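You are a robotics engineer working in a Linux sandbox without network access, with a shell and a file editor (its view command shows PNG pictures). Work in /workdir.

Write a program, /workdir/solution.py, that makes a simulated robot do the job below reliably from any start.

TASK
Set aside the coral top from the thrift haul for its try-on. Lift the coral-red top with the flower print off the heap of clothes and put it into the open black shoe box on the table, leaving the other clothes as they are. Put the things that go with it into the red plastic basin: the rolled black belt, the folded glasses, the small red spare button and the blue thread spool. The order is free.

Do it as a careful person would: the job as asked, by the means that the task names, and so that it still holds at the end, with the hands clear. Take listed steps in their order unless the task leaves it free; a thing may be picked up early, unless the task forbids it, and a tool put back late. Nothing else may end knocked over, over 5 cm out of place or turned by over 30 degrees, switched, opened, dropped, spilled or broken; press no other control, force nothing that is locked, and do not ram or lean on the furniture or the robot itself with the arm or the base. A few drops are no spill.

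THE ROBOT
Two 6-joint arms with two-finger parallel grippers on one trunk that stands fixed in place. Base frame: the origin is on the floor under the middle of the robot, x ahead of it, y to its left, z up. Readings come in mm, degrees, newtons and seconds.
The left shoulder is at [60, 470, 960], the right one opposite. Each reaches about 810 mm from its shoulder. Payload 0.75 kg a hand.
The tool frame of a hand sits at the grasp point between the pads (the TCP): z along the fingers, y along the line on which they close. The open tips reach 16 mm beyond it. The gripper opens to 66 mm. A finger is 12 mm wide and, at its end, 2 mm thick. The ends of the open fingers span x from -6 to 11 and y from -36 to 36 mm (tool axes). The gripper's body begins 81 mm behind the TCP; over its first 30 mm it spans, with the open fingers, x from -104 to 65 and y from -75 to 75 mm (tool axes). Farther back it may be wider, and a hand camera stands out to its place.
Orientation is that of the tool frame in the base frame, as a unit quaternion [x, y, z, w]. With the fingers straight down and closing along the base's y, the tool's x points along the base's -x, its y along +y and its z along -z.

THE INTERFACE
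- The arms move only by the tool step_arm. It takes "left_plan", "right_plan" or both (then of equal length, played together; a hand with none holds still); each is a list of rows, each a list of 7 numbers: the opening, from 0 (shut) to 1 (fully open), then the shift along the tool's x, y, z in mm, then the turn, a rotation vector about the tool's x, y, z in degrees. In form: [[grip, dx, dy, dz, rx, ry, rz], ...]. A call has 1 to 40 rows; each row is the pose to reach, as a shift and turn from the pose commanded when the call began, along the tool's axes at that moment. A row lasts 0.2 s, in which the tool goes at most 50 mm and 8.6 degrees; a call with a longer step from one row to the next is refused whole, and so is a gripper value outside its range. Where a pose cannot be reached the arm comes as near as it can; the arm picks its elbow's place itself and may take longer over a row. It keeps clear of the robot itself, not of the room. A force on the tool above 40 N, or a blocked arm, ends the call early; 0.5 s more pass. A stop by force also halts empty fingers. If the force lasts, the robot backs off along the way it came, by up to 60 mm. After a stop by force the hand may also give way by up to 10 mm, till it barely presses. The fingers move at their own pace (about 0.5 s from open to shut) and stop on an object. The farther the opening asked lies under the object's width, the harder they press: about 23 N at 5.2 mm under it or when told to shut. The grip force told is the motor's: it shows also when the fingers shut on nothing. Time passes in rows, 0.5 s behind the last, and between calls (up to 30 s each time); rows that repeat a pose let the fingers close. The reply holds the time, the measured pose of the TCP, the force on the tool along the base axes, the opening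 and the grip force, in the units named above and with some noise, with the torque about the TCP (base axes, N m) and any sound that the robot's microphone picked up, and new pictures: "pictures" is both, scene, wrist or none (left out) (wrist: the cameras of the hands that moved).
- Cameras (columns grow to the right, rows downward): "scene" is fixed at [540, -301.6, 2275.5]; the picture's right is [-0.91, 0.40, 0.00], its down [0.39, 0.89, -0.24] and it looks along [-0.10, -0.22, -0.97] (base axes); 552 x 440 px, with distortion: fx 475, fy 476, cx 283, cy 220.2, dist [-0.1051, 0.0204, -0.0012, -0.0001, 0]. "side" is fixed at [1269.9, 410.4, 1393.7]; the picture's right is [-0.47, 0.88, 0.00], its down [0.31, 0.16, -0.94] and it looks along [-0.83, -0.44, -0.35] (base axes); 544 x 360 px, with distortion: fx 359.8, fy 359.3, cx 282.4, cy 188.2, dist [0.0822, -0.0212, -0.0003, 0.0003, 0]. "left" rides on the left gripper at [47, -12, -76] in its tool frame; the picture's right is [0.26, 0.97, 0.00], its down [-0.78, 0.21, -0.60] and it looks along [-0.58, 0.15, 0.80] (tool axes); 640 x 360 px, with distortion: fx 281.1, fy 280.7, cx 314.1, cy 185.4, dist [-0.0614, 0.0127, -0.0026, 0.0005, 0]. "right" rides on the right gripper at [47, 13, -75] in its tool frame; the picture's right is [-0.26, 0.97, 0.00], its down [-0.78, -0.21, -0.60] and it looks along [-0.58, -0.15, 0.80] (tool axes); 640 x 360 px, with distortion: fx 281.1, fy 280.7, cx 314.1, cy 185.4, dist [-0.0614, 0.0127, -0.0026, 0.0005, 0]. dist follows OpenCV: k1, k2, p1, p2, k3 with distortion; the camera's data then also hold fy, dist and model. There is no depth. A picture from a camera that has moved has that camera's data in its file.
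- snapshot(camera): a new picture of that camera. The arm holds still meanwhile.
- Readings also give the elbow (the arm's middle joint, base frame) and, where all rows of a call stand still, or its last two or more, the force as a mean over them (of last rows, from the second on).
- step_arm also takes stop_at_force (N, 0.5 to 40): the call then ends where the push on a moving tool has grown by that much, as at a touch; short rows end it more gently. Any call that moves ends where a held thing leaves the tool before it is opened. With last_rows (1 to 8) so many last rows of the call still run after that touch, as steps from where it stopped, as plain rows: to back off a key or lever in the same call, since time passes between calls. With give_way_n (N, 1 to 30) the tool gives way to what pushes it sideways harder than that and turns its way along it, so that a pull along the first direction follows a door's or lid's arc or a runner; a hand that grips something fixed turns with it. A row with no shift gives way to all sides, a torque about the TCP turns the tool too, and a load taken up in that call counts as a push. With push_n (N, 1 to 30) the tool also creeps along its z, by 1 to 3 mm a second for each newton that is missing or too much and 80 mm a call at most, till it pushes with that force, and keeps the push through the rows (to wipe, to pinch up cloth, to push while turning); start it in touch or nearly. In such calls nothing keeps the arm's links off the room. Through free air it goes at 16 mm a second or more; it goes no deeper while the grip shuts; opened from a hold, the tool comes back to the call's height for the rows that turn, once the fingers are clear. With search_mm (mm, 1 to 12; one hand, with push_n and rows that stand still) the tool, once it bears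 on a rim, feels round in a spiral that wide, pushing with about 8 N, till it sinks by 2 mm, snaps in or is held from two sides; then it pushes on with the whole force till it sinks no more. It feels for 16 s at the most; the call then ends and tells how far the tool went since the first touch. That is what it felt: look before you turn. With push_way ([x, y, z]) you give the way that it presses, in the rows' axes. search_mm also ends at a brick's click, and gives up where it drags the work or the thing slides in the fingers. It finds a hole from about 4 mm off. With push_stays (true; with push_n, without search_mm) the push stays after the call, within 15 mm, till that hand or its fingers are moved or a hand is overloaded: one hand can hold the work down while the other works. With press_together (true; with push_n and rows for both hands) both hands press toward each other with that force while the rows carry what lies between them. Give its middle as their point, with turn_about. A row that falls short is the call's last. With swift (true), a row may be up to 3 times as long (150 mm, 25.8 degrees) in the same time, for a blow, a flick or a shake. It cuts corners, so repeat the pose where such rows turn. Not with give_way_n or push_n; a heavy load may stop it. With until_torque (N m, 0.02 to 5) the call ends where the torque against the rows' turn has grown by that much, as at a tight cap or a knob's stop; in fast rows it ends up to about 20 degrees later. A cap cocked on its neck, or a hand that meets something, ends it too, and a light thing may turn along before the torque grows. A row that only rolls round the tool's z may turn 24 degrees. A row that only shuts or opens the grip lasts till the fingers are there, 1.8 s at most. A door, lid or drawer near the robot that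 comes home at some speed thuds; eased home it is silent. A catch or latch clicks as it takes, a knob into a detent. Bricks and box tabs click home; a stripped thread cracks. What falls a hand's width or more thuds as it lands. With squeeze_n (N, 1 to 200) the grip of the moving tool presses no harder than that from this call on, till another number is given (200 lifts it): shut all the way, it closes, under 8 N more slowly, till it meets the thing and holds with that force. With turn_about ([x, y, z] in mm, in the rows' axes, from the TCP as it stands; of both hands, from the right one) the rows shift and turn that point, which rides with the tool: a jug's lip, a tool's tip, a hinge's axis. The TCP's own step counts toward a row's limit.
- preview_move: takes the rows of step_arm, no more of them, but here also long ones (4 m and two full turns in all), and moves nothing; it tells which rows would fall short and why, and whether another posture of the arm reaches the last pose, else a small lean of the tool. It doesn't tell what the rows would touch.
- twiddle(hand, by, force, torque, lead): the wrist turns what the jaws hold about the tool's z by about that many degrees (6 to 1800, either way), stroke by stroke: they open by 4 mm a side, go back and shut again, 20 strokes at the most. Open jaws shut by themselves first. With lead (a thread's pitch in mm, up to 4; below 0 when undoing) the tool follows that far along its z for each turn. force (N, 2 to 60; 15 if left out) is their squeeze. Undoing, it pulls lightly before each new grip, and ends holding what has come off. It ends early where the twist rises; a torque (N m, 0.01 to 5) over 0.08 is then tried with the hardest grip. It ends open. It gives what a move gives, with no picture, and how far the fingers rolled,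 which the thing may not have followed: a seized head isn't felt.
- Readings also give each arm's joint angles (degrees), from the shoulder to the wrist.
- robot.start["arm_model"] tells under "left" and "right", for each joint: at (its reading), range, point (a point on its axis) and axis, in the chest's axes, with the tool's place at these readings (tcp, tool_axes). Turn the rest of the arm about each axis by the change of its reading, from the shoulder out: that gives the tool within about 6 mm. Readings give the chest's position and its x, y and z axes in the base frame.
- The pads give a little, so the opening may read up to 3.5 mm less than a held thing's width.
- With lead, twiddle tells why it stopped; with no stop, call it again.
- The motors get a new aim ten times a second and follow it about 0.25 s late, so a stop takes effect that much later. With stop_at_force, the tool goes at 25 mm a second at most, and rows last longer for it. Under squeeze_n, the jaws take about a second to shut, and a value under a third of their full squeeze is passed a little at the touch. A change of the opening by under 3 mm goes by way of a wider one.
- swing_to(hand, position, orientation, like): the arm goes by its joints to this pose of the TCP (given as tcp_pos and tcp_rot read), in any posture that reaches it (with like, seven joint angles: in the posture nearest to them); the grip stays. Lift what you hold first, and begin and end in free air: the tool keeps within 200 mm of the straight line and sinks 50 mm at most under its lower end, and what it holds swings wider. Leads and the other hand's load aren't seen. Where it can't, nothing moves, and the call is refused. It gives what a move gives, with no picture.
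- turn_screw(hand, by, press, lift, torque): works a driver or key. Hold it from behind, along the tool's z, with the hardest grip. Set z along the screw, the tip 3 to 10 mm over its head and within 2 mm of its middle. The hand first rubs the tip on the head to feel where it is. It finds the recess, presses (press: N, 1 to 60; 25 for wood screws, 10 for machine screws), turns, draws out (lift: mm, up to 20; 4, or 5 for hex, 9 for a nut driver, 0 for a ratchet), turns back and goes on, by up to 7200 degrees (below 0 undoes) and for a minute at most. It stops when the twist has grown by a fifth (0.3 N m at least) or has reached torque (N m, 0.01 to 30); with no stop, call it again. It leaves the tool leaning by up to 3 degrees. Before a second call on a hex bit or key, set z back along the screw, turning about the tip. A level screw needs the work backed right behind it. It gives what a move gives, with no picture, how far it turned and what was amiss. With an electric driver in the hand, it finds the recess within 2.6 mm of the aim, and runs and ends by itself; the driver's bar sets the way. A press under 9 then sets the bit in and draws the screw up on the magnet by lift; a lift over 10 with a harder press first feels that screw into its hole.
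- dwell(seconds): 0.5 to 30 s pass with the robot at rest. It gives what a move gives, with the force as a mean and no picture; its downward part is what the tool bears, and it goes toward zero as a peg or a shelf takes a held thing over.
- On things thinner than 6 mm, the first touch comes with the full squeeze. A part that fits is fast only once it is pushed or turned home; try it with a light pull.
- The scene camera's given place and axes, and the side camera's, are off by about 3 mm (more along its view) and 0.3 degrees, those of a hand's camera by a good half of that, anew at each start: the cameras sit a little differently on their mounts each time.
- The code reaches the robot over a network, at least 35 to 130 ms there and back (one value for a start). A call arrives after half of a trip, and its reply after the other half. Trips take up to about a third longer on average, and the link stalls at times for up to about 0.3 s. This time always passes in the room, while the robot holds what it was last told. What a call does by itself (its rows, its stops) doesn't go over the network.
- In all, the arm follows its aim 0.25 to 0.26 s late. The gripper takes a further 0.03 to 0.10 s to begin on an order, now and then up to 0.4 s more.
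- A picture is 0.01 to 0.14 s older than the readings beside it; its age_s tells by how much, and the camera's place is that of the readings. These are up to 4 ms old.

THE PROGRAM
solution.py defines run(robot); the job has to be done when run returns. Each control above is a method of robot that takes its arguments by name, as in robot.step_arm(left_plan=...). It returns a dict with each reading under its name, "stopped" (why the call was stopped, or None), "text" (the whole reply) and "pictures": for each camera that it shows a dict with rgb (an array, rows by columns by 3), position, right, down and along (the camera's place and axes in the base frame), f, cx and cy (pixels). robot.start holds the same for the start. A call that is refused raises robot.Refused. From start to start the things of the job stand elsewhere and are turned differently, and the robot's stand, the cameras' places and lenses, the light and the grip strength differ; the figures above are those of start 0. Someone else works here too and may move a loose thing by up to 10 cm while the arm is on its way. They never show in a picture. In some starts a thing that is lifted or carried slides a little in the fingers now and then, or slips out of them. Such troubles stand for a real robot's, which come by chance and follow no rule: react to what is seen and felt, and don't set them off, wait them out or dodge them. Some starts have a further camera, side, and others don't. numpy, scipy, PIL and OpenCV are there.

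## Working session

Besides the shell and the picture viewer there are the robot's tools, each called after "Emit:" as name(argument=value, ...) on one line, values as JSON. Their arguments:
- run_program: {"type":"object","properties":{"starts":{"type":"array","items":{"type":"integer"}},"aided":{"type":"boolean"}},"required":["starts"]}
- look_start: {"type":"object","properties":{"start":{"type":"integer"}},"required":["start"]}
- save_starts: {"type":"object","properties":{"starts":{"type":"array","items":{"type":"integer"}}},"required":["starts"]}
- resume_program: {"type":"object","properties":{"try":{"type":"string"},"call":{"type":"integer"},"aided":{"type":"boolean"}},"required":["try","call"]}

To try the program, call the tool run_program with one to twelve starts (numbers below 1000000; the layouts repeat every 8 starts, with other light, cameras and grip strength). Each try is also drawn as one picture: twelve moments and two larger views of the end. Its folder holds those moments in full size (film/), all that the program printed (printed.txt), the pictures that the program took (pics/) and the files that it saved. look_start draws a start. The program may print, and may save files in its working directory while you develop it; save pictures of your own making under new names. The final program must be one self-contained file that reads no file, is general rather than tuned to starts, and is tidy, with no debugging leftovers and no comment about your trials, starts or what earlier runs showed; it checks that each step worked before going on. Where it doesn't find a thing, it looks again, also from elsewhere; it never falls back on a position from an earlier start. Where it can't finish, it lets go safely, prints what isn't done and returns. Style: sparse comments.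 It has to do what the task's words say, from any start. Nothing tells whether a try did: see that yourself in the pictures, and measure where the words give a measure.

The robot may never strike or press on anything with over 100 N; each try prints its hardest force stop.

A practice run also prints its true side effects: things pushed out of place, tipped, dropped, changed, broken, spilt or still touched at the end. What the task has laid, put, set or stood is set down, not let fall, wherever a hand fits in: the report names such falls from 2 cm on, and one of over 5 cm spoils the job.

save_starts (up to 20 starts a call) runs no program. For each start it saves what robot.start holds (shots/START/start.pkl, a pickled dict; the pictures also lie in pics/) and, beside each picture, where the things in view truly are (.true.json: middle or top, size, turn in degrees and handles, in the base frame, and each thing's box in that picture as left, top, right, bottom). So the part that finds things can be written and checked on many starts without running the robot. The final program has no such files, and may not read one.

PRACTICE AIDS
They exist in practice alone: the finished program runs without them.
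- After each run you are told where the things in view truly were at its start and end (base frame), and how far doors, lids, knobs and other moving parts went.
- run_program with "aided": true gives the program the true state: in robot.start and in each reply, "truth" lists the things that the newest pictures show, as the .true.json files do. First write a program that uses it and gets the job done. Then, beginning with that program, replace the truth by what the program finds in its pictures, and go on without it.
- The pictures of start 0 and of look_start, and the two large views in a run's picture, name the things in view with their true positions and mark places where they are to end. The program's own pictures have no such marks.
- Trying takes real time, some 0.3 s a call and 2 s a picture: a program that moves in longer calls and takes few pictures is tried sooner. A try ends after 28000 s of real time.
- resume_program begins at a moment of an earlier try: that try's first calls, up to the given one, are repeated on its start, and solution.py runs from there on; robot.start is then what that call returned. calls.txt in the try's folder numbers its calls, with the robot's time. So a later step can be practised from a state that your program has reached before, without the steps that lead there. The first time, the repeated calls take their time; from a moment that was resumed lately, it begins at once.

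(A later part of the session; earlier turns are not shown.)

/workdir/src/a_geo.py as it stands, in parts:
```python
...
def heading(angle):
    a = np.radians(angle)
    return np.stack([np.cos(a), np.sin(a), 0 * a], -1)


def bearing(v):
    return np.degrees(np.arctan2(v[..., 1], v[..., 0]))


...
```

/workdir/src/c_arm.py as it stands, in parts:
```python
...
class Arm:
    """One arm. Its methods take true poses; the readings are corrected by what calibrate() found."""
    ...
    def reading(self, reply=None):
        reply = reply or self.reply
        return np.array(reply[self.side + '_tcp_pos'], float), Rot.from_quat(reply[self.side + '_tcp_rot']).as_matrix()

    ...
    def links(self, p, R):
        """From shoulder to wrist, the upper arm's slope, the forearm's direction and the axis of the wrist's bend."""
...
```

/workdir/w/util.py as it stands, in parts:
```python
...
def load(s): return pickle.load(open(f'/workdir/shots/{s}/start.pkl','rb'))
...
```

View /workdir/runs/012_start0/film.png

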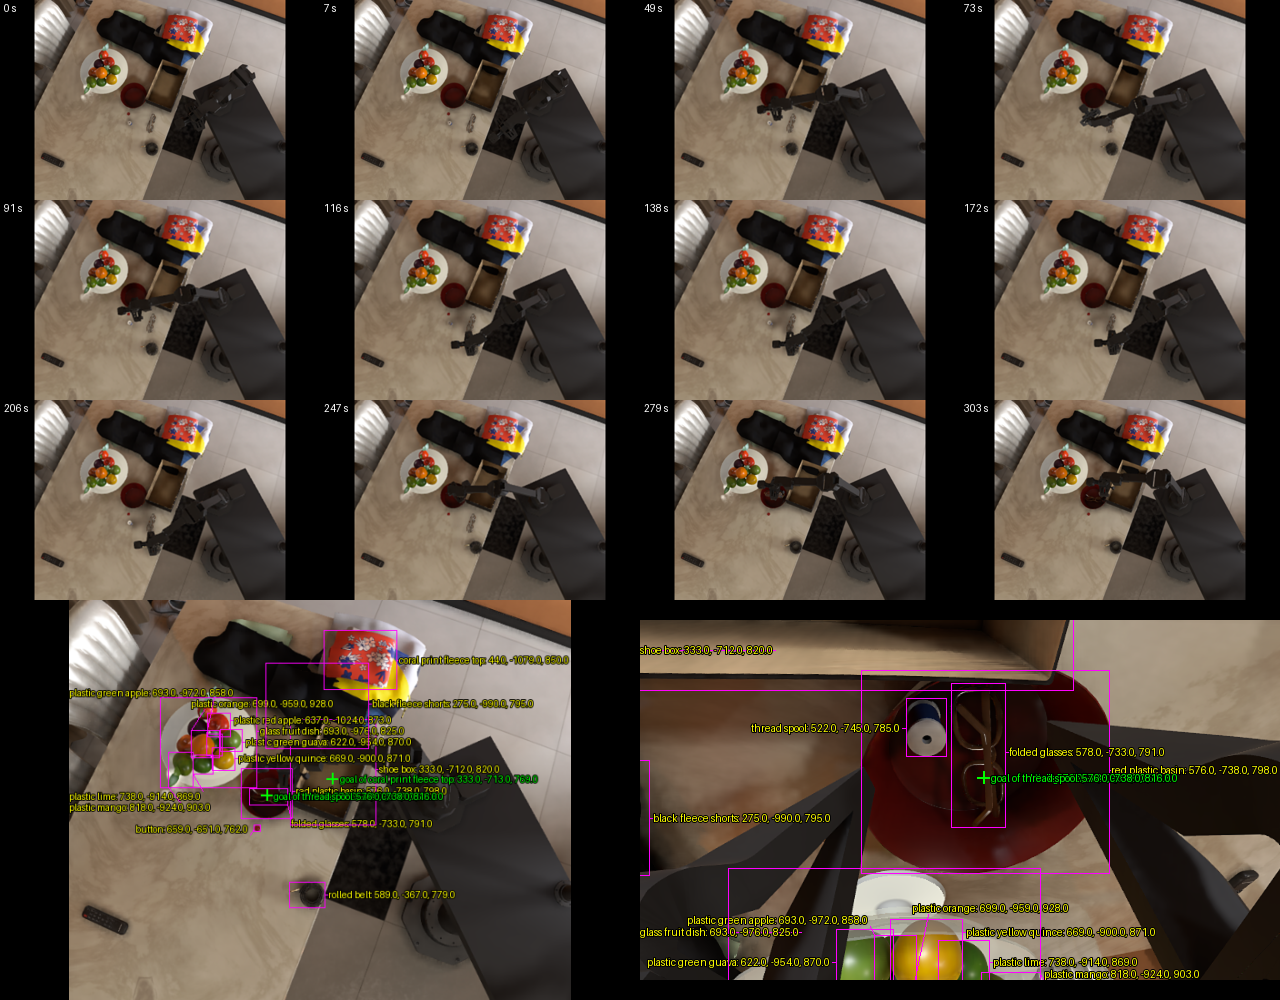

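```bash
cd /workdir && grep -n -v "^right joints\|^chest" runs/012_start0/out.txt | sed -n '/inspect spool/,$p' | cut -c1-150 | sed 's/step_ //; s/real=[0-9]* //' ; grep -B1 "came down" runs/012_start0/out.txt | cut -c1-120; ls runs/012_start0/pics | head -80 | tr '\n' ' '
```

```text
208:inspect spool [ 673.5 -583.8  760. ] 0 flat 0.56349415 2.0
209:choose spool pick 2.614447608484593 [-10.5 624.8 799.4  -1.2 -15.   -4.5] total 2.705378191772351 release [-44.  -4.   5.] [ -30.7  541.2  804.4  
210:  #145 n=6 t=218 p=[ 662.9 -586.2  847.9] lag=[-12.   -1.8   6. ] F=[-20.   4.   3.] gap=46.0 gf=0.0  
211:  #146 n=2 t=219 p=[ 676.8 -583.2  845. ] lag=[-10.1  -0.7   9. ] F=[-29.   5.  -1.] gap=46.0 gf=0.0  
212:  #147 n=1 t=220 p=[ 675.9 -584.1  841.5] lag=[-9.1 -0.4  8.6] F=[-32.   6.  -0.] gap=46.0 gf=0.0  
213:  #148 snap right
214:check [-0.3 -0.2  0. ] 0.63220584 0.9999996
215:  #149 n=2 t=221 p=[ 679.8 -584.9  831.3] lag=[-3.9 -0.8 12.1] F=[ 8. -2.  5.] gap=46.0 gf=0.0  
216:  #150 n=3 t=222 p=[ 677.6 -584.7  816.2] lag=[-0.9 -1.  14.2] F=[ 8. -3.  4.] gap=46.0 gf=0.0  
217:  #151 n=3 t=223 p=[ 677.6 -583.3  799.9] lag=[ 2.1  0.3 13.7] F=[ 8. -2.  4.] gap=46.0 gf=0.0  
218:  #152 n=1 t=224 p=[ 673.9 -582.9  794.3] lag=[1.4 2.  7.6] F=[12. -2.  3.] gap=46.0 gf=0.1  
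219:at grip [-0.7  1.7 -6.1]
220:  #153 n=1 t=225 p=[ 673.6 -583.4  794. ] lag=[1.1 1.5 7.3] F=[ 5. -1.  3.] gap=22.3 gf=22.9  
221:  #154 n=1 t=226 p=[ 671.5 -582.9  794.1] lag=[-1.   1.9 -3.8] F=[29. -5. -1.] gap=22.3 gf=23.0  
222:  #155 n=2 t=227 p=[ 665.8 -582.4  804.5] lag=[ -8.8   2.9 -15.8] F=[25. -5. -6.] gap=22.3 gf=23.9  
223:  #156 n=3 t=228 p=[ 664.8 -584.   836. ] lag=[-17.7   2.1 -18.8] F=[-4.  1. -8.] gap=22.3 gf=23.0  
224:  #157 n=29 t=235 p=[ 509.1 -746.8  885. ] lag=[-13.3  -3.3 -23.7] F=[ 6. -4.  5.] gap=22.3 gf=22.6  
225:  #158 snap scene
226:  #159 snap right
227:basin still [-0.9 -1.9  0. ] 0.5684166 0.8303816
228:  #160 n=5 t=236 p=[ 517.2 -747.2  832.8] lag=[ -5.2  -3.9 -22.9] F=[ 1. -1.  5.] gap=22.3 gf=23.1  
229:  #161 n=2 t=237 p=[ 515.6 -742.3  852.1] lag=[-12.   -2.9 -26.5] F=[-26.  13.  -1.] gap=22.3 gf=23.6  
230:  #162 n=1 t=238 p=[ 521.  -743.8  857. ] lag=[-13.3  -3.4 -25.2] F=[-28.  15.  -1.] gap=22.3 gf=22.8  
231:  #163 n=1 t=239 p=[ 523.8 -743.6  856.5] lag=[-11.9  -3.7 -24.4] F=[-3.  0.  2.] gap=22.3 gf=23.2  
232:  #164 n=1 t=240 p=[ 524.3 -744.1  855.9] lag=[-10.   -4.5 -24.2] F=[ 6. -3.  4.] gap=22.3 gf=23.2  
233:  #165 n=2 t=241 p=[ 523.6 -743.1  845.8] lag=[ -8.8  -4.3 -22.6] F=[-7.  2.  3.] gap=22.3 gf=23.0  
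234:  #166 n=2 t=242 p=[ 525.3 -743.3  835.1] lag=[ -5.8  -4.3 -20.1] F=[ 7. -6.  5.] gap=22.3 gf=22.9  
235:  #167 n=2 t=242 p=[ 523.6 -739.8  817.2] lag=[ -4.6  -0.9 -23.9] F=[-19.  11.   2.] gap=22.3 gf=23.3  
236:  #168 n=2 t=244 p=[ 527.3 -742.2  812.3] lag=[  0.4   0.2 -21. ] F=[ 7. -2.  6.] gap=22.3 gf=23.3  
237:  #169 n=2 t=244 p=[ 525.6 -742.6  796.6] lag=[  3.6   0.8 -22.1] F=[11. -6.  7.] gap=22.3 gf=22.9  
238:  #170 n=1 t=245 p=[ 524.2 -743.1  796.4] lag=[  5.5   0.9 -23.4] F=[ 24. -10.   7.] gap=22.3 gf=23.0  
239:release [ 1.9  0.1 -1.3] 0.0 [ 522.  -742.1  765. ]
240:  #171 n=1 t=247 p=[ 524.1 -742.9  796.6] lag=[  5.4   1.1 -23.2] F=[-2.  1. -0.] gap=31.3 gf=0.1  
241:  #172 n=2 t=248 p=[ 516.  -741.7  794.6] lag=[ -2.7   2.3 -42.7] F=[18. -9. -4.] gap=31.3 gf=0.0  
242:  #173 n=4 t=250 p=[ 515.4 -744.9  826.6] lag=[-11.4   0.3 -47.7] F=[12. -5. -7.] gap=31.3 gf=0.1  
243:  #174 n=4 t=251 p=[ 515.4 -745.1  866.7] lag=[-20.2  -1.7 -47.5] F=[-4.  2. -9.] gap=31.3 gf=0.1  
244:  #175 n=28 t=257 p=[ 441.5 -502.1  880.1] lag=[-16.8  -8.5 -25.1] F=[ 3. -1.  6.] gap=66.0 gf=0.0  
245:  #176 n=7 t=259 p=[ 492.6 -542.4  884.6] lag=[-21.4  -2.3 -20.6] F=[-15.   4.  -1.] gap=66.0 gf=0.1  
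246:inspect glasses [ 541.6 -522.5  760. ] 232.5 flat 0.50837564 1.7648749
247:choose glasses pick 1.469263909186256 [ -6.  484.9 779.7   4.3  -2.6  58.5] total 1.469263909186256 release [4. 4. 5.] [-27.5 581.8 784.7  -0.2  -
248:  #177 n=13 t=263 p=[ 534.5 -523.   825.2] lag=[-8.1 -1.9 -8.8] F=[-4. -1.  4.] gap=55.9 gf=0.1  
249:  #178 n=2 t=264 p=[ 539.4 -522.4  830.8] lag=[-11.4  -3.3 -12. ] F=[-18.   1.   1.] gap=55.9 gf=0.1  
250:  #179 n=1 t=265 p=[ 542.1 -521.9  834.6] lag=[-11.9  -4.1 -11.3] F=[-19.   2.   0.] gap=55.9 gf=0.0  
251:  #180 snap right
252:check [0.  2.1 0. ] 0.58560175 0.802158
253:  #181 n=2 t=266 p=[ 546.2 -519.5  823.9] lag=[-8.3 -3.1 -8.5] F=[-9.  0.  4.] gap=55.9 gf=0.0  
254:  #182 n=3 t=267 p=[ 549.9 -519.   809.8] lag=[-1.  -1.6 -6.1] F=[ 5. -1.  6.] gap=55.9 gf=0.0  
255:  #183 n=3 t=268 p=[ 545.8 -519.1  791.5] lag=[ 2.2 -0.1 -8.5] F=[6. 0. 5.] gap=55.9 gf=0.0  
256:  #184 n=2 t=269 p=[ 543.6 -519.8  779.3] lag=[ 3.2  0.7 -9.5] F=[0. 0. 5.] gap=55.9 gf=0.0  
257:at grip [ 1.   0.8 -1. ]
258:  #185 n=1 t=271 p=[ 543.2 -520.5  777.9] lag=[  2.8   0.  -10.9] F=[-8.  2.  4.] gap=40.5 gf=10.9  
259:  #186 n=1 t=272 p=[ 539.7 -520.4  777.6] lag=[ -0.7   0.1 -22.4] F=[18. -2. -3.] gap=40.2 gf=10.6  
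260:  #187 n=2 t=272 p=[ 537.3 -521.3  796.5] lag=[ -6.7  -0.8 -26.3] F=[17. -2. -8.] gap=40.2 gf=11.0  
261:  #188 n=3 t=274 p=[ 533.1 -520.4  818.4] lag=[-16.8  -1.  -30.8] F=[-4.  0. -9.] gap=40.2 gf=10.5  
262:  #189 n=20 t=279 p=[ 566.5 -740.7  883. ] lag=[-14.9  -5.1 -12.2] F=[ 2. -3.  6.] gap=40.2 gf=11.1  
263:  #190 snap scene
264:  #191 snap right
265:basin still [ 1.2 -5.   0. ] 0.5748252 0.71354914
266:  #192 n=10 t=281 p=[ 397.7 -612.5  946.4] lag=[-31.7 -10.1 -43.7] F=[13. -8.  1.] gap=40.2 gf=10.3  
267:  #193 n=4 t=283 p=[ 342.4 -716.   935.7] lag=[-30.5  -7.5 -54.4] F=[-8. 11. -3.] gap=40.2 gf=10.8  
268:  #194 snap scene
269:basin anew [-0.3 -0.2  0. ] 0.66066194 1.1716679
270:  #195 n=12 t=286 p=[ 566.7 -740.2  882.3] lag=[-14.7  -4.6 -12.9] F=[ 4. -2.  5.] gap=40.2 gf=11.0  
271:  #196 snap scene
272:  #197 snap right
273:basin still [ 1.  -4.4  0. ] 0.57918394 0.7100929
274:  #198 n=5 t=288 p=[ 576.1 -738.7  828.4] lag=[ -5.2  -3.1 -13.8] F=[ 1. -1.  5.] gap=40.2 gf=11.2  
275:  #199 n=2 t=289 p=[ 577.2 -734.3  839.4] lag=[ -9.3  -1.7 -16.7] F=[-24.  12.  -1.] gap=40.2 gf=10.1  
276:  #200 n=1 t=290 p=[ 580.7 -735.7  843.3] lag=[ -9.9  -1.8 -15.6] F=[-27.  14.  -1.] gap=40.2 gf=11.0  
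277:  #201 n=2 t=291 p=[ 583.  -736.1  833.7] lag=[ -8.1  -2.2 -13.4] F=[-12.   6.   2.] gap=40.2 gf=10.5  
278:  #202 n=2 t=292 p=[ 585.7 -735.5  822.3] lag=[ -3.7  -2.  -10.8] F=[-4.  1.  3.] gap=40.2 gf=10.7  
279:  #203 n=2 t=293 p=[ 585.7 -735.1  809.4] lag=[ 0.8 -1.4 -9.3] F=[ 6. -4.  5.] gap=40.2 gf=11.2  
280:  #204 n=2 t=294 p=[ 584.8 -735.6  799.3] lag=[ 4.4 -1.3 -6. ] F=[14. -8. 10.] gap=40.5 gf=10.9  
281:  #205 n=2 t=295 p=[ 584.5 -737.3  790.6] lag=[ 7.7 -2.9  0.3] F=[-4. -0. 10.] gap=39.6 gf=8.9  
282:release [ 3.3 -1.6  6.3] 6.3193178273591 [ 578.  -734.1  765. ]
283:  #206 n=1 t=296 p=[ 583.7 -737.2  788.6] lag=[ 6.9 -2.8 -7.7] F=[ 2. -3.  6.] gap=39.1 gf=10.4  
284:  #207 n=1 t=297 p=[ 583.  -736.8  787.4] lag=[ 6.2 -2.4 -8.9] F=[-14.   8.  -1.] gap=48.1 gf=0.0  
285:  #208 n=2 t=298 p=[ 576.3 -733.3  784.1] lag=[ -0.6   1.1 -29.7] F=[ 19. -10.  -4.] gap=48.3 gf=0.2  
286:  #209 n=4 t=300 p=[ 574.8 -736.2  815.2] lag=[ -8.8   1.6 -36.9] F=[18. -8. -6.] gap=48.3 gf=0.6  
287:  #210 n=4 t=301 p=[ 573.9 -736.9  854.1] lag=[-18.    1.4 -40.2] F=[ 9. -5. -6.] gap=48.3 gf=0.1  
288:  #211 n=6 t=303 p=[ 494.2 -718.9  918.3] lag=[-24.2  -4.  -41.9] F=[ 19. -11.  -0.] gap=66.0 gf=0.0  
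  #73 step_ n=3 t=121 real=2 p=[ 602.3 -387.7  812. ] lag=[ 6.9  0.6 29.3] F=[-2. -2. 26.] gap=36.8 gf=0.0  
belt: the fingers came down on the belt
--
  #86 step_ n=3 t=139 real=2 p=[ 596.4 -386.8  811.7] lag=[10.2  0.7 28.3] F=[11.  0. 27.] gap=37.0 gf=0.1  
belt: the fingers came down on the belt
--
  #100 step_ n=3 t=157 real=2 p=[ 586.8 -387.3  802. ] lag=[ 4.7  1.8 15. ] F=[10.  2. 18.] gap=37.3 gf=0.0  
belt: the fingers came down on the belt
--
  #112 step_ n=2 t=173 real=1 p=[ 580.6 -386.9  827.9] lag=[-5.5 -2.8  2.8] F=[-1. -1.  5.] gap=38.0 gf=0.1  
belt: the fingers came down on the belt
--
  #124 step_ n=3 t=189 real=2 p=[ 583.9 -387.1  812.8] lag=[-0.6 -1.3  6.2] F=[4. 1. 9.] gap=37.7 gf=0.1  
belt: the fingers came down on the belt
--
  #138 step_ n=3 t=206 real=2 p=[ 586.2 -385.   812. ] lag=[10.2  1.  29.7] F=[-18.  -4.  26.] gap=36.8 gf=0.0  
belt: the fingers came down on the belt
000_left.json 000_left.png 000_right.json 000_right.png 000_scene.json 000_scene.png 000_side.json 000_side.png 001_scene.json 001_scene.png 002_scene.json 002_scene.png 003_right.json 003_right.png 004_right.json 004_right.png 005_right.json 005_right.png 007_right.json 007_right.png 008_scene.json 008_scene.png 009_scene.json 009_scene.png 010_right.json 010_right.png 011_right.json 011_right.png 012_right.json 012_right.png 014_right.json 014_right.png 015_right.json 015_right.png 016_right.json 016_right.png 018_right.json 018_right.png 025_right.json 025_right.png 032_right.json 032_right.png 034_right.json 034_right.png 038_right.json 038_right.png 048_right.json 048_right.png 050_right.json 050_right.png 055_right.json 055_right.png 057_right.json 057_right.png 062_right.json 062_right.png 064_right.json 064_right.png 069_right.json 069_right.png 071_right.json 071_right.png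 076_right.json 076_right.png 078_right.json 078_right.png 084_right.json 084_right.png 093_right.json 093_right.png 094_right.json 094_right.png 099_right.json 099_right.png 109_right.json 109_right.png 110_right.json 110_right.png 116_right.json 116_right.png 
```

```bash
cd /workdir && python3 - <<'E'
import pickle,numpy as np,cv2
L=pickle.load(open('runs/012_start0/log.pkl','rb'))
print(L[74][2]['text'][-900:])
ims=[]
for i in (64,65,70,83,21,191,197,211):
    r=L[i][2]; ims.append(r['pictures']['right']['rgb'][...,::-1])
    print(i,[(t['name'][:8],t['centre'],t.get('size'),t.get('yaw'),t.get('tilt')) for t in r['truth'] if t['name'] in('rolled belt','folded glasses','button')] if isinstance(r['truth'],list) else r['truth'].keys())
g=lambda im:(255*(im/255.)**0.6).astype(np.uint8)
cv2.imwrite('w/a.png',g(np.vstack([np.hstack(ims[i:i+2]) for i in range(0,8,2)])))
E
```

```text
orce: [-0.1, 0.1, -0.1]
left_mean force: [0.06, 0.04, -0.34]
left_wrist_torque: [-0.01, 0.01, 0.01]
left_finger_gap: 66.0
left_grasp_force: 0.0
left_joint angles: [0.0, -3.6, 0.0, 86.3, -0.1, 97.7, -0.1]
left_elbow: [100.9, 470.1, 1263.1]
right_tcp_pos: [602.9, -388.0, 812.8]
right_tcp_rot: [0.158, 0.987, 0.014, 0.022]
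right_wrist_force: [14.8, 1.6, 1.3]
right_mean force: [14.49, 1.96, 2.16]
right_wrist_torque: [-0.02, 0.39, 0.0]
right_finger_gap: 48.3
right_grasp_force: 0.0
right_joint angles: [8.3, 47.0, 0.0, 64.3, 1.0, 65.9, 26.0]
right_elbow: [317.1, -433.1, 1120.8]
right hand out of reach, approached as far as the arm can: row 1 (row 1: the arm can't take that pose from this posture; short by 0.0 mm and 3.0 degrees)
right joints allow a turn about the tool's z of: [150.0, -200.0]
chest position: [0.0, 0.2, 960.1]
chest axes: [[1.0, 0.0, 0.0001], [0.0, 1.0, 0.0], [-0.0001, 0.0, 1.0]]
64 [('rolled b', [618.0, -369.0, 779.0], [124.0, 86.0, 38.0], -38.0, 1), ('folded g', [542.0, -523.0, 781.0], [138.0, 50.0, 41.0], -128.0, 0), ('button', [659.0, -651.0, 762.0], [22.0, 21.0, 4.0], 101.0, 0)]
65 [('rolled b', [618.0, -369.0, 779.0], [124.0, 86.0, 38.0], -38.0, 1), ('folded g', [542.0, -523.0, 781.0], [138.0, 50.0, 41.0], -128.0, 0), ('button', [659.0, -651.0, 762.0], [22.0, 21.0, 4.0], 101.0, 0)]
70 [('rolled b', [618.0, -369.0, 779.0], [124.0, 86.0, 38.0], -38.0, 1), ('folded g', [542.0, -523.0, 781.0], [138.0, 50.0, 41.0], -128.0, 0), ('button', [659.0, -651.0, 762.0], [22.0, 21.0, 4.0], 101.0, 0)]
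83 [('rolled b', [611.0, -369.0, 779.0], [124.0, 86.0, 38.0], -40.0, 1), ('folded g', [542.0, -523.0, 781.0], [138.0, 50.0, 41.0], -128.0, 0), ('button', [659.0, -651.0, 762.0], [22.0, 21.0, 4.0], 101.0, 0)]
21 [('rolled b', [618.0, -369.0, 779.0], [124.0, 86.0, 38.0], -38.0, 1), ('folded g', [542.0, -523.0, 781.0], [138.0, 50.0, 41.0], -128.0, 0), ('button', [659.0, -653.0, 762.0], [22.0, 21.0, 4.0], 99.0, 0)]
191 [('rolled b', [589.0, -367.0, 779.0], [124.0, 86.0, 38.0], -36.0, 1), ('folded g', [562.0, -736.0, 887.0], [138.0, 50.0, 41.0], 151.0, 10), ('button', [659.0, -651.0, 762.0], [22.0, 21.0, 4.0], 101.0, 0)]
197 [('rolled b', [589.0, -367.0, 779.0], [124.0, 86.0, 38.0], -36.0, 1), ('folded g', [562.0, -736.0, 887.0], [138.0, 50.0, 41.0], 151.0, 10), ('button', [659.0, -651.0, 762.0], [22.0, 21.0, 4.0], 101.0, 0)]
211 [('rolled b', [589.0, -367.0, 779.0], [124.0, 86.0, 38.0], -36.0, 1), ('folded g', [578.0, -733.0, 791.0], [138.0, 50.0, 41.0], 147.0, 87), ('button', [659.0, -651.0, 762.0], [22.0, 21.0, 4.0], 101.0, 0)]
```

View /workdir/w/a.png

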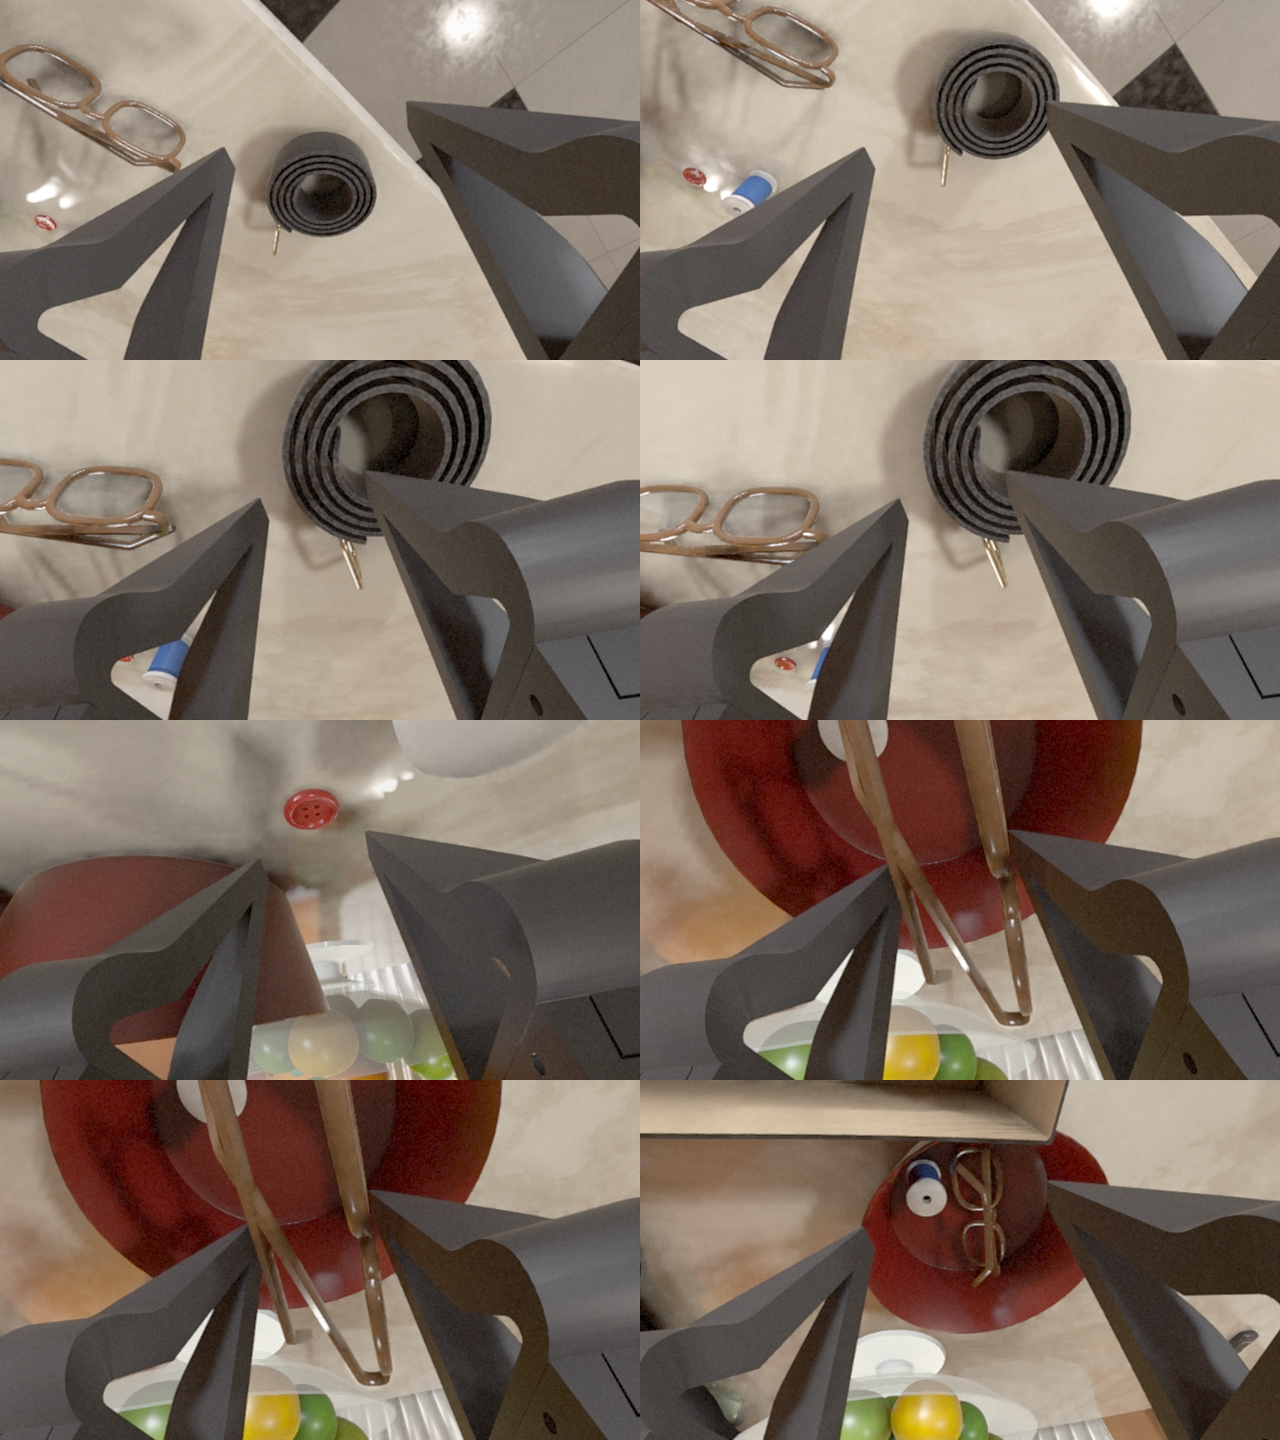

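```bash
cd /workdir && cat > w/t_lag.py <<'E'
import sys,pickle,glob; sys.path.insert(0,'/workdir/w')
exec(''.join(open('/workdir/src/'+f).read() for f in('a_geo.py','b_see.py','c_arm.py')))
np.set_printoptions(suppress=True,precision=2,linewidth=200)
def joints(a,p,R):
    d,slope,fore,hinge=a.links(p,R); across=heading(bearing(d)+90)
    el=np.degrees(np.arctan2(fore[2],fore@heading(bearing(d))))
    sg=lambda u,v,n: np.degrees(np.arctan2(np.cross(u,v)@n,u@v))
    return np.array([bearing(d),-slope,slope-el,sg(across,hinge,fore),sg(fore,R[:,2],hinge),sg(hinge,R[:,1],R[:,2])])
def series(path,side,upto=999):
    L=pickle.load(open(path,'rb'))
    class Rb: start=L[0][2]
    a=Arm(Rb,side); aim=a.reading(); out=[]; last=joints(a,*aim); lastr=last
    for i,(n,kw,r) in enumerate(L[1:upto],1):
        if n!='step_arm' or side+'_plan' not in kw: continue
        rows=np.array(kw[side+'_plan']); P=[(aim[0]+aim[1]@w[1:4],aim[1]@Rot.from_rotvec(w[4:],degrees=True).as_matrix()) for w in rows]
        Q=np.array([last]+[joints(a,*x) for x in P]); aim=P[-1]; q=joints(a,*a.reading(r))
        out.append(dict(i=i,Q=Q,q=q,q0=lastr,F=np.array(r[side+'_wrist_force']),T=np.array(r[side+'_wrist_torque']),ang=np.array(r[side+'_joint angles']),pose=a.reading(r))); last=Q[-1]; lastr=q
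    return out
if __name__=='__main__':
    for o in series(sys.argv[1],sys.argv[2],int(sys.argv[3])):
        print(o['i'],'q',o['q'].round(0),'daim',(o['Q'][-1]-o['Q'][0]).round(1),'dq',(o['q']-o['q0']).round(1),'lag',(o['q']-o['Q'][-1]))
E
python3 w/t_lag.py runs/012_start0/log.pkl right 74 | sed 's/  */ /g'
```

```text
3 q [-29. -84. 90. 1. 84. 0.] daim [-43.4 11.2 3.2 -0. -15. -14.6] dq [-43.4 10.8 3. 0.5 -14.7 -14.5] lag [ 0.04 -0.43 -0.25 0.56 0.35 0.05]
4 q [-14. -84. 91. 1. 84. 0.] daim [15. 0. 0. 0. 0. -0.] dq [14.4 0.1 0.2 -0.1 -0.2 -0. ] lag [-0.52 -0.38 -0.04 0.5 0.14 0.03]
5 q [ 1. -84. 91. 0. 83. 0.] daim [15. 0. 0. -0. 0. 0.] dq [15.4 -0.1 0.1 -0.2 -0.1 0. ] lag [-0.13 -0.46 0.1 0.34 0.01 0.05]
6 q [ 16. -84. 91. 0. 83. 0.] daim [15. -0. 0. 0. 0. -0.] dq [15. -0. 0.1 -0.3 -0.1 0.2] lag [-0.14 -0.46 0.16 0.07 -0.06 0.23]
9 q [ 9. -51. 57. 0. 99. -25.] daim [ -7. 33.3 -33.4 0. 15.1 -25. ] dq [ -6.7 33.8 -33.6 0.1 15.5 -24.9] lag [ 0.12 0.12 -0.04 0.13 0.37 0.32]
10 q [ 1. -79. 102. 0. 48. -1.] daim [ -8. -29.1 44.8 0. -50.7 25. ] dq [ -8.1 -28.1 44.7 0.1 -51.1 24.2] lag [-0. 1.16 -0.17 0.27 0.01 -0.53]
11 q [ -4. -49. 56. 0. 72. 20.] daim [ -5. 30.8 -46.2 -0. 23.4 20. ] dq [ -4.8 29.8 -46.1 -0.1 23.7 20.6] lag [ 0.2 0.16 -0.07 0.17 0.29 0.06]
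12 q [-14. -43. 45. 0. 104. 25.] daim [-10. 5.5 -10.8 -0. 32.3 5. ] dq [-10.1 5.8 -11. 0.2 32.2 4.7] lag [ 0.05 0.43 -0.23 0.33 0.12 -0.27]
13 q [-29. -52. 55. 0. 89. 0.] daim [-15. -10.4 10.4 0. -15. -25. ] dq [-15. -8.4 9.9 0.1 -14.7 -24.6] lag [ 0.01 2.4 -0.69 0.41 0.4 0.09]
14 q [-16. -37. 45. 1. 82. -0.] daim [13.5 16.1 -9.3 0.9 -7.5 -0.2] dq [13.2 14. -9.8 0.9 -7.1 -0.2] lag [-0.27 0.37 -1.16 0.39 0.79 0.14]
15 q [-19. -33. 38. 1. 85. -0.] daim [-4.2 4.2 -7.7 0. 3.5 -0. ] dq [-3.7 4.4 -6.9 -0.1 3.1 -0.1] lag [ 0.26 0.55 -0.37 0.31 0.43 0.03]
16 q [ -8. -20. 38. -35. 61. 82.] daim [ 12.1 13.6 0.9 -37.1 -23.7 83.4] dq [ 11.7 13.2 0.5 -36.3 -23.7 82.4] lag [-0.21 0.1 -0.85 1.12 0.47 -0.97]
17 q [ -7. -20. 39. -37. 61. 84.] daim [ 0.2 -0.1 0.8 -1.1 -0.4 1. ] dq [ 0.2 0.1 0.9 -1.5 -0.5 1.4] lag [-0.23 0.31 -0.81 0.74 0.4 -0.53]
18 q [ -7. -20. 40. -37. 61. 84.] daim [ 0. -0.2 -0. 0.4 0. -0.4] dq [ 0. 0. 0.3 -0.1 -0.3 0.2] lag [-0.2 0.56 -0.52 0.27 0.12 0.09]
19 q [ -7. -20. 39. -36. 61. 84.] daim [-0. -0.3 -0.3 0.5 0.3 -0.6] dq [ 0. 0.2 -0.2 0.5 0.2 -0.3] lag [-0.13 0.97 -0.38 0.28 0.08 0.4 ]
20 q [ -7. -20. 40. -36. 61. 83.] daim [-0.1 -0.4 -0.2 -0. 0.1 -0.3] dq [-0. -0.2 0.3 0.4 0.2 -0.9] lag [-0.08 1.17 0.06 0.67 0.22 -0.2 ]
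22 q [ -7. -19. 39. -36. 60. 84.] daim [-0. 1.4 -0.4 -1. -1.4 1.8] dq [ 0. 0.4 -0.5 -0.6 -1. 1.1] lag [-0.02 0.17 -0.09 1.07 0.69 -0.87]
23 q [ -7. -19. 39. -36. 60. 84.] daim [0. 0. 0. 0. 0. 0.] dq [ 0. 0. -0.1 0.2 0.1 0. ] lag [ 0.01 0.19 -0.15 1.27 0.77 -0.86]
24 q [ -7. -19. 39. -36. 61. 83.] daim [-0. -2.2 -0.3 0.8 2. -1.8] dq [-0. -0. -0. 0.1 0.9 -0.5] lag [-0.01 2.35 0.12 0.48 -0.28 0.37]
25 q [ -7. -23. 37. -35. 65. 79.] daim [ 0. -3.5 -2.3 1.7 3.8 -3.3] dq [ 0. -3.2 -2.1 1.6 4.1 -3.8] lag [-0.03 2.61 0.26 0.39 0.06 -0.11]
26 q [ -7. -25. 32. -33. 71. 76.] daim [ 0. -2.9 -4.1 1.6 5.1 -3.5] dq [ 0. -2.5 -4.8 1.5 5.4 -3.6] lag [-0.05 3.04 -0.46 0.3 0.36 -0.18]
27 q [-15. -35. 44. 1. 82. -0.] daim [ -8.1 -9.3 12.8 34.2 11.2 -76.2] dq [ -7.9 -9.9 12.2 34.1 11.2 -75.9] lag [ 0.17 2.46 -0.98 0.15 0.33 0.11]
28 q [-19. -34. 39. 1. 84. -0.] daim [-4.2 3.8 -7. 0. 3.2 -0. ] dq [-4.2 1. -5.1 0.3 2.8 -0. ] lag [ 0.13 -0.35 0.96 0.44 -0.09 0.09]
29 q [ -7. -20. 39. -35. 61. 83.] daim [ 12.2 13.6 0.9 -37.1 -23.7 83.5] dq [ 12. 13.8 -0.6 -36.8 -23.1 82.8] lag [-0.1 -0.12 -0.55 0.7 0.48 -0.58]
30 q [ -7. -20. 39. -36. 61. 83.] daim [ 0.1 0.1 0.5 -0.7 -0.5 0.6] dq [ 0. 0.4 0. -0.1 -0.2 0.3] lag [-0.15 0.11 -1.03 1.27 0.79 -0.9 ]
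32 q [ -7. -18. 39. -37. 60. 84.] daim [ 0. 1.4 0.4 -1.1 -1.6 1.5] dq [ 0.1 1.6 0.1 -1.3 -1.5 1.3] lag [-0.11 0.27 -1.37 1.07 0.82 -1.02]
33 q [ -7. -18. 40. -37. 59. 85.] daim [-0. 0.3 0.3 0.1 -0.4 0.4] dq [ 0. 0.2 0.9 -0.5 -0.7 0.9] lag [-0.04 0.16 -0.84 0.51 0.56 -0.47]
34 q [ -7. -18. 40. -37. 59. 85.] daim [-0.1 0.7 -0.6 0.4 -0.2 -0.2] dq [-0.1 0.1 -0.1 0.2 -0.1 0.1] lag [-0.02 -0.47 -0.39 0.35 0.64 -0.17]
35 q [ -7. -18. 39. -38. 59. 86.] daim [0. 0. 0. 0. 0. 0.] dq [ 0. -0. -0.3 -0.4 -0.2 0.5] lag [-0.01 -0.47 -0.72 -0.01 0.4 0.31]
36 q [ -7. -18. 39. -37. 59. 86.] daim [0. 0. 0. 0. 0. 0.] dq [-0. -0. -0. 0.2 0.3 -0. ] lag [-0.05 -0.5 -0.76 0.16 0.71 0.26]
37 q [ -7. -18. 39. -36. 60. 84.] daim [ 0. -2.8 0.2 0.9 2. -1.8] dq [ 0. -0.2 0.3 1. 1.2 -1.9] lag [-0.04 2.09 -0.71 0.21 -0.07 0.19]
38 q [ -7. -22. 38. -35. 64. 81.] daim [ 0. -4.3 -1.9 1. 3.6 -2.3] dq [ 0. -3.7 -1.4 1.4 4. -2.6] lag [-0.04 2.75 -0.25 0.59 0.29 -0.12]
39 q [ -7. -25. 33. -33. 70. 76.] daim [-0. -3.6 -5.1 1.5 5.8 -4.5] dq [ 0. -3.5 -5.2 1.6 5.8 -4.9] lag [-0.02 2.86 -0.39 0.72 0.26 -0.47]
40 q [-15. -35. 45. 1. 81. -0.] daim [ -8. -9.2 12.2 35.1 11.6 -77.1] dq [ -7.9 -10. 12.5 34.8 10.9 -76.7] lag [ 0.13 2.14 -0.01 0.41 -0.51 -0.08]
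41 q [-19. -34. 40. 1. 84. -0.] daim [-4.2 3.8 -7. 0. 3.2 -0. ] dq [-4.1 1.2 -5.4 -0.1 3.1 0.1] lag [ 0.22 -0.55 1.62 0.33 -0.58 -0.03]
42 q [-19. -34. 40. 1. 84. -0.] daim [0. 0. 0. 0. 0. 0.] dq [-0. 0.1 -0.1 -0. 0.1 -0. ] lag [ 0.22 -0.49 1.48 0.33 -0.49 -0.03]
43 q [-19. -34. 39. 1. 85. -0.] daim [-0. -0.1 -0.4 0. 0.4 0. ] dq [-0. 0.1 -0.6 -0. 0.5 -0. ] lag [ 0.18 -0.34 1.23 0.33 -0.4 -0.05]
44 q [-19. -34. 38. 1. 85. -0.] daim [ 0. -0.2 -0.1 0. 0.3 0. ] dq [ 0. 0.1 -0.8 0. 0.6 0. ] lag [ 0.15 -0.04 0.55 0.35 -0.13 -0.06]
45 q [-19. -34. 38. 1. 86. -0.] daim [ 0. -0.4 -0.1 -0. 0.6 0. ] dq [ 0. -0. 0.1 -0.1 0.4 0. ] lag [ 0.15 0.32 0.69 0.29 -0.29 -0.03]
46 q [-15. -35. 45. 1. 82. -0.] daim [ 4.3 -3.2 7.6 0. -4.6 -0. ] dq [ 3.9 -1. 6.1 0.3 -3.6 -0. ] lag [-0.22 2.47 -0.9 0.55 0.65 -0.02]
47 q [-19. -33. 38. 1. 85. -0.] daim [-4.2 3.9 -7.1 0. 3.2 -0. ] dq [-3.8 1.8 -6.5 -0.2 3. 0. ] lag [ 0.17 0.44 -0.27 0.31 0.43 0.02]
48 q [-19. -33. 38. 1. 85. -0.] daim [0. 0. 0. 0. 0. 0.] dq [-0. 0. -0.1 -0. 0. -0. ] lag [ 0.16 0.48 -0.34 0.31 0.46 0.01]
49 q [-19. -33. 38. 1. 85. -0.] daim [-0. -0.1 -0.4 0. 0.4 0. ] dq [-0.1 -0.1 -0.1 -0. 0.4 0.1] lag [ 0.11 0.46 -0.05 0.27 0.42 0.08]
50 q [-19. -33. 37. 1. 86. -0.] daim [ 0.1 -0. -0.7 0. 0.5 -0.1] dq [-0.1 0.1 -1. 0.3 0.6 -0.1] lag [-0.05 0.56 -0.39 0.51 0.59 0.04]
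51 q [-19. -33. 37. 1. 86. -0.] daim [ 0.2 -0.2 -0.4 -0.2 0.7 0. ] dq [-0. 0. -0.1 -0.2 0.3 0. ] lag [-0.23 0.79 -0.04 0.61 0.15 -0.01]
52 q [-15. -35. 44. 1. 82. -0.] daim [ 3.9 -3.6 8.7 0.2 -4.9 0. ] dq [ 3.8 -1.8 7.7 0. -4.4 -0.1] lag [-0.36 2.59 -1.02 0.44 0.64 -0.16]
53 q [-19. -33. 38. 1. 85. -0.] daim [-4.2 3.9 -7.2 0. 3.3 -0. ] dq [-3.9 1.6 -6.7 0. 3.3 -0.1] lag [-0.07 0.3 -0.49 0.44 0.71 -0.24]
54 q [-19. -33. 38. 1. 85. -0.] daim [0. 0. 0. 0. 0. 0.] dq [-0. 0. -0.1 -0. 0.1 -0. ] lag [-0.07 0.33 -0.58 0.44 0.76 -0.25]
55 q [-19. -33. 38. 1. 85. -0.] daim [-0. -0.1 -0.4 0. 0.4 -0. ] dq [-0. -0.2 0.2 -0. -0. 0.1] lag [-0.08 0.22 -0.01 0.44 0.3 -0.14]
56 q [-19. -33. 37. 1. 86. -0.] daim [ 0. 0.1 -1. 0. 0.9 -0.1] dq [ 0. 0. -0.8 -0. 0.8 0. ] lag [-0.09 0.16 0.11 0.44 0.25 -0.01]
57 q [-19. -33. 36. 1. 87. -0.] daim [ 0. -0. -0.9 0. 0.9 -0.1] dq [ 0. 0. -0.6 -0. 0.7 0. ] lag [-0.09 0.18 0.43 0.42 0.02 0.12]
58 q [-15. -35. 45. 1. 82. -0.] daim [ 4.2 -3.9 9.4 -0. -5.5 0.2] dq [ 3.9 -1.8 8.5 0. -5.3 -0. ] lag [-0.33 2.23 -0.4 0.45 0.26 -0.12]
59 q [-19. -34. 38. 1. 85. -0.] daim [-4.2 3.9 -7.1 0. 3.2 -0. ] dq [-3.7 1.6 -6.8 -0.1 3.5 -0. ] lag [ 0.12 -0.01 -0.07 0.33 0.57 -0.14]
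60 q [-19. -34. 38. 1. 85. -0.] daim [0. 0. 0. 0. 0. 0.] dq [-0. -0.1 0.1 0. -0.2 -0. ] lag [ 0.11 -0.09 0.07 0.35 0.41 -0.16]
61 q [-19. -33. 38. 1. 86. -0.] daim [-0. -0.1 -0.4 0. 0.4 -0. ] dq [ 0. 0.3 -0.7 -0. 0.5 0. ] lag [ 0.11 0.23 -0.25 0.33 0.52 -0.14]
62 q [-19. -34. 37. 1. 86. -0.] daim [-0. -0.4 -0.1 0. 0.3 -0. ] dq [ 0. -0. -0.2 -0. 0.4 0. ] lag [ 0.12 0.55 -0.43 0.29 0.6 -0.12]
63 q [-19. -34. 37. 1. 87. -0.] daim [-0. -0.4 -0.6 0. 0.8 -0. ] dq [ 0. -0. -0.7 -0. 1. 0. ] lag [ 0.13 0.94 -0.53 0.21 0.77 -0.07]
64 q [ 13. -51. 72. 1. 70. -0.] daim [ 32.8 -18.5 35.1 -0.1 -16.2 0.1] dq [ 32.1 -17.6 35. -0.2 -16.5 -0.1] lag [-0.53 1.88 -0.61 0.1 0.53 -0.33]
65 q [ 9. -41. 52. 1. 79. -0.] daim [ -4.6 12.4 -21.4 -0. 9. 0. ] dq [ -3.9 10.1 -19.8 -0.2 8.2 0.2] lag [ 0.13 -0.49 0.93 -0.1 -0.21 -0.15]
66 q [ 8. -34. 51. 1. 72. 26.] daim [-0.6 7.1 0.6 -0. -7.7 26.5] dq [-0.8 7.4 -1.1 0.2 -6.8 26.2] lag [-0.04 -0.16 -0.69 0.06 0.61 -0.49]
67 q [ 8. -34. 52. 1. 71. 27.] daim [ 0. 0.2 0.7 -0.1 -0.6 0.5] dq [-0. 0.1 1.2 -0.2 -0.9 1. ] lag [-0.09 -0.23 -0.15 -0.13 0.32 -0. ]
68 q [ 8. -34. 52. 1. 71. 27.] daim [ 0.1 0. -0.5 0.2 0.3 -0.5] dq [ 0. -0. 0.2 0.2 0. -0.3] lag [-0.14 -0.32 0.56 -0.12 0.07 0.19]
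69 q [ 8. -33. 52. 1. 71. 26.] daim [ 0. 0.1 -0.7 -0. 0.3 -0.2] dq [ 0. 0.2 -0.7 0.2 0.2 -0.3] lag [-0.19 -0.23 0.57 0.04 0.06 0.11]
71 q [ 8. -32. 51. 1. 70. 26.] daim [ 0. 1.1 0.7 -0.2 -2. 0.1] dq [ 0. 1.1 -0.1 -0. -1.5 -0.1] lag [-0.19 -0.29 -0.24 0.19 0.54 -0.04]
72 q [ 8. -32. 53. 1. 67. 26.] daim [-0. 1.3 1.3 -0.1 -2.3 0.2] dq [ 0. 0.7 1.4 -0.2 -2.3 -0.1] lag [-0.16 -0.92 -0.17 0.16 0.54 -0.27]
73 q [ 8. -32. 53. 1. 66. 26.] daim [-0. 2. 0.3 0. -1.7 0.2] dq [ 0. -0. 0.2 0.1 -1.4 -0.2] lag [-0.13 -2.93 -0.28 0.25 0.86 -0.66]
```

```bash
cd /workdir && cat > w/t_lag2.py <<'E'
exec(open('/workdir/w/t_lag.py').read().split("if __name__")[0])
import matplotlib; matplotlib.use('Agg'); import matplotlib.pyplot as plt
fig,ax=plt.subplots(2,3,figsize=(15,8)); ax=ax.ravel()
for path in sorted(glob.glob('/workdir/runs/010_start*/log.pkl'))+['/workdir/runs/012_start0/log.pkl']:
    for side in('left','right'):
        try: S=series(path,side,71)
        except Exception as e: print(path,e); continue
        for o in S:
            Q=o['Q']; lag=o['q']-Q[-1]; r=305.9*np.cos(np.radians(o['q'][1]))+300*np.cos(np.radians(o['q'][1]+o['q'][2]))
            for j in range(6):
                x=Q[::-1,j]-Q[-1,j]; k=np.argmax(abs(x)>3.5)
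                if k and abs(x[:k+1]).argmax()==k and (np.sign(x[k])*x[:k]>-0.3).all():
                    ax[j].plot(r+np.random.randn()*3,lag[j],'o' if side=='left' else 'x',color='b' if x[k]<0 else 'r',ms=4)
for j in range(6): ax[j].set_title(f'q{j+1} blue=increasing'); ax[j].grid()
plt.tight_layout(); plt.savefig('/workdir/w/a.png',dpi=80)
E
python3 w/t_lag2.py
```

```text
Traceback (most recent call last):
  File "/workdir/w/t_lag2.py", line 2, in <module>
    import matplotlib; matplotlib.use('Agg'); import matplotlib.pyplot as plt
    ^^^^^^^^^^^^^^^^^
ModuleNotFoundError: No module named 'matplotlib'
```

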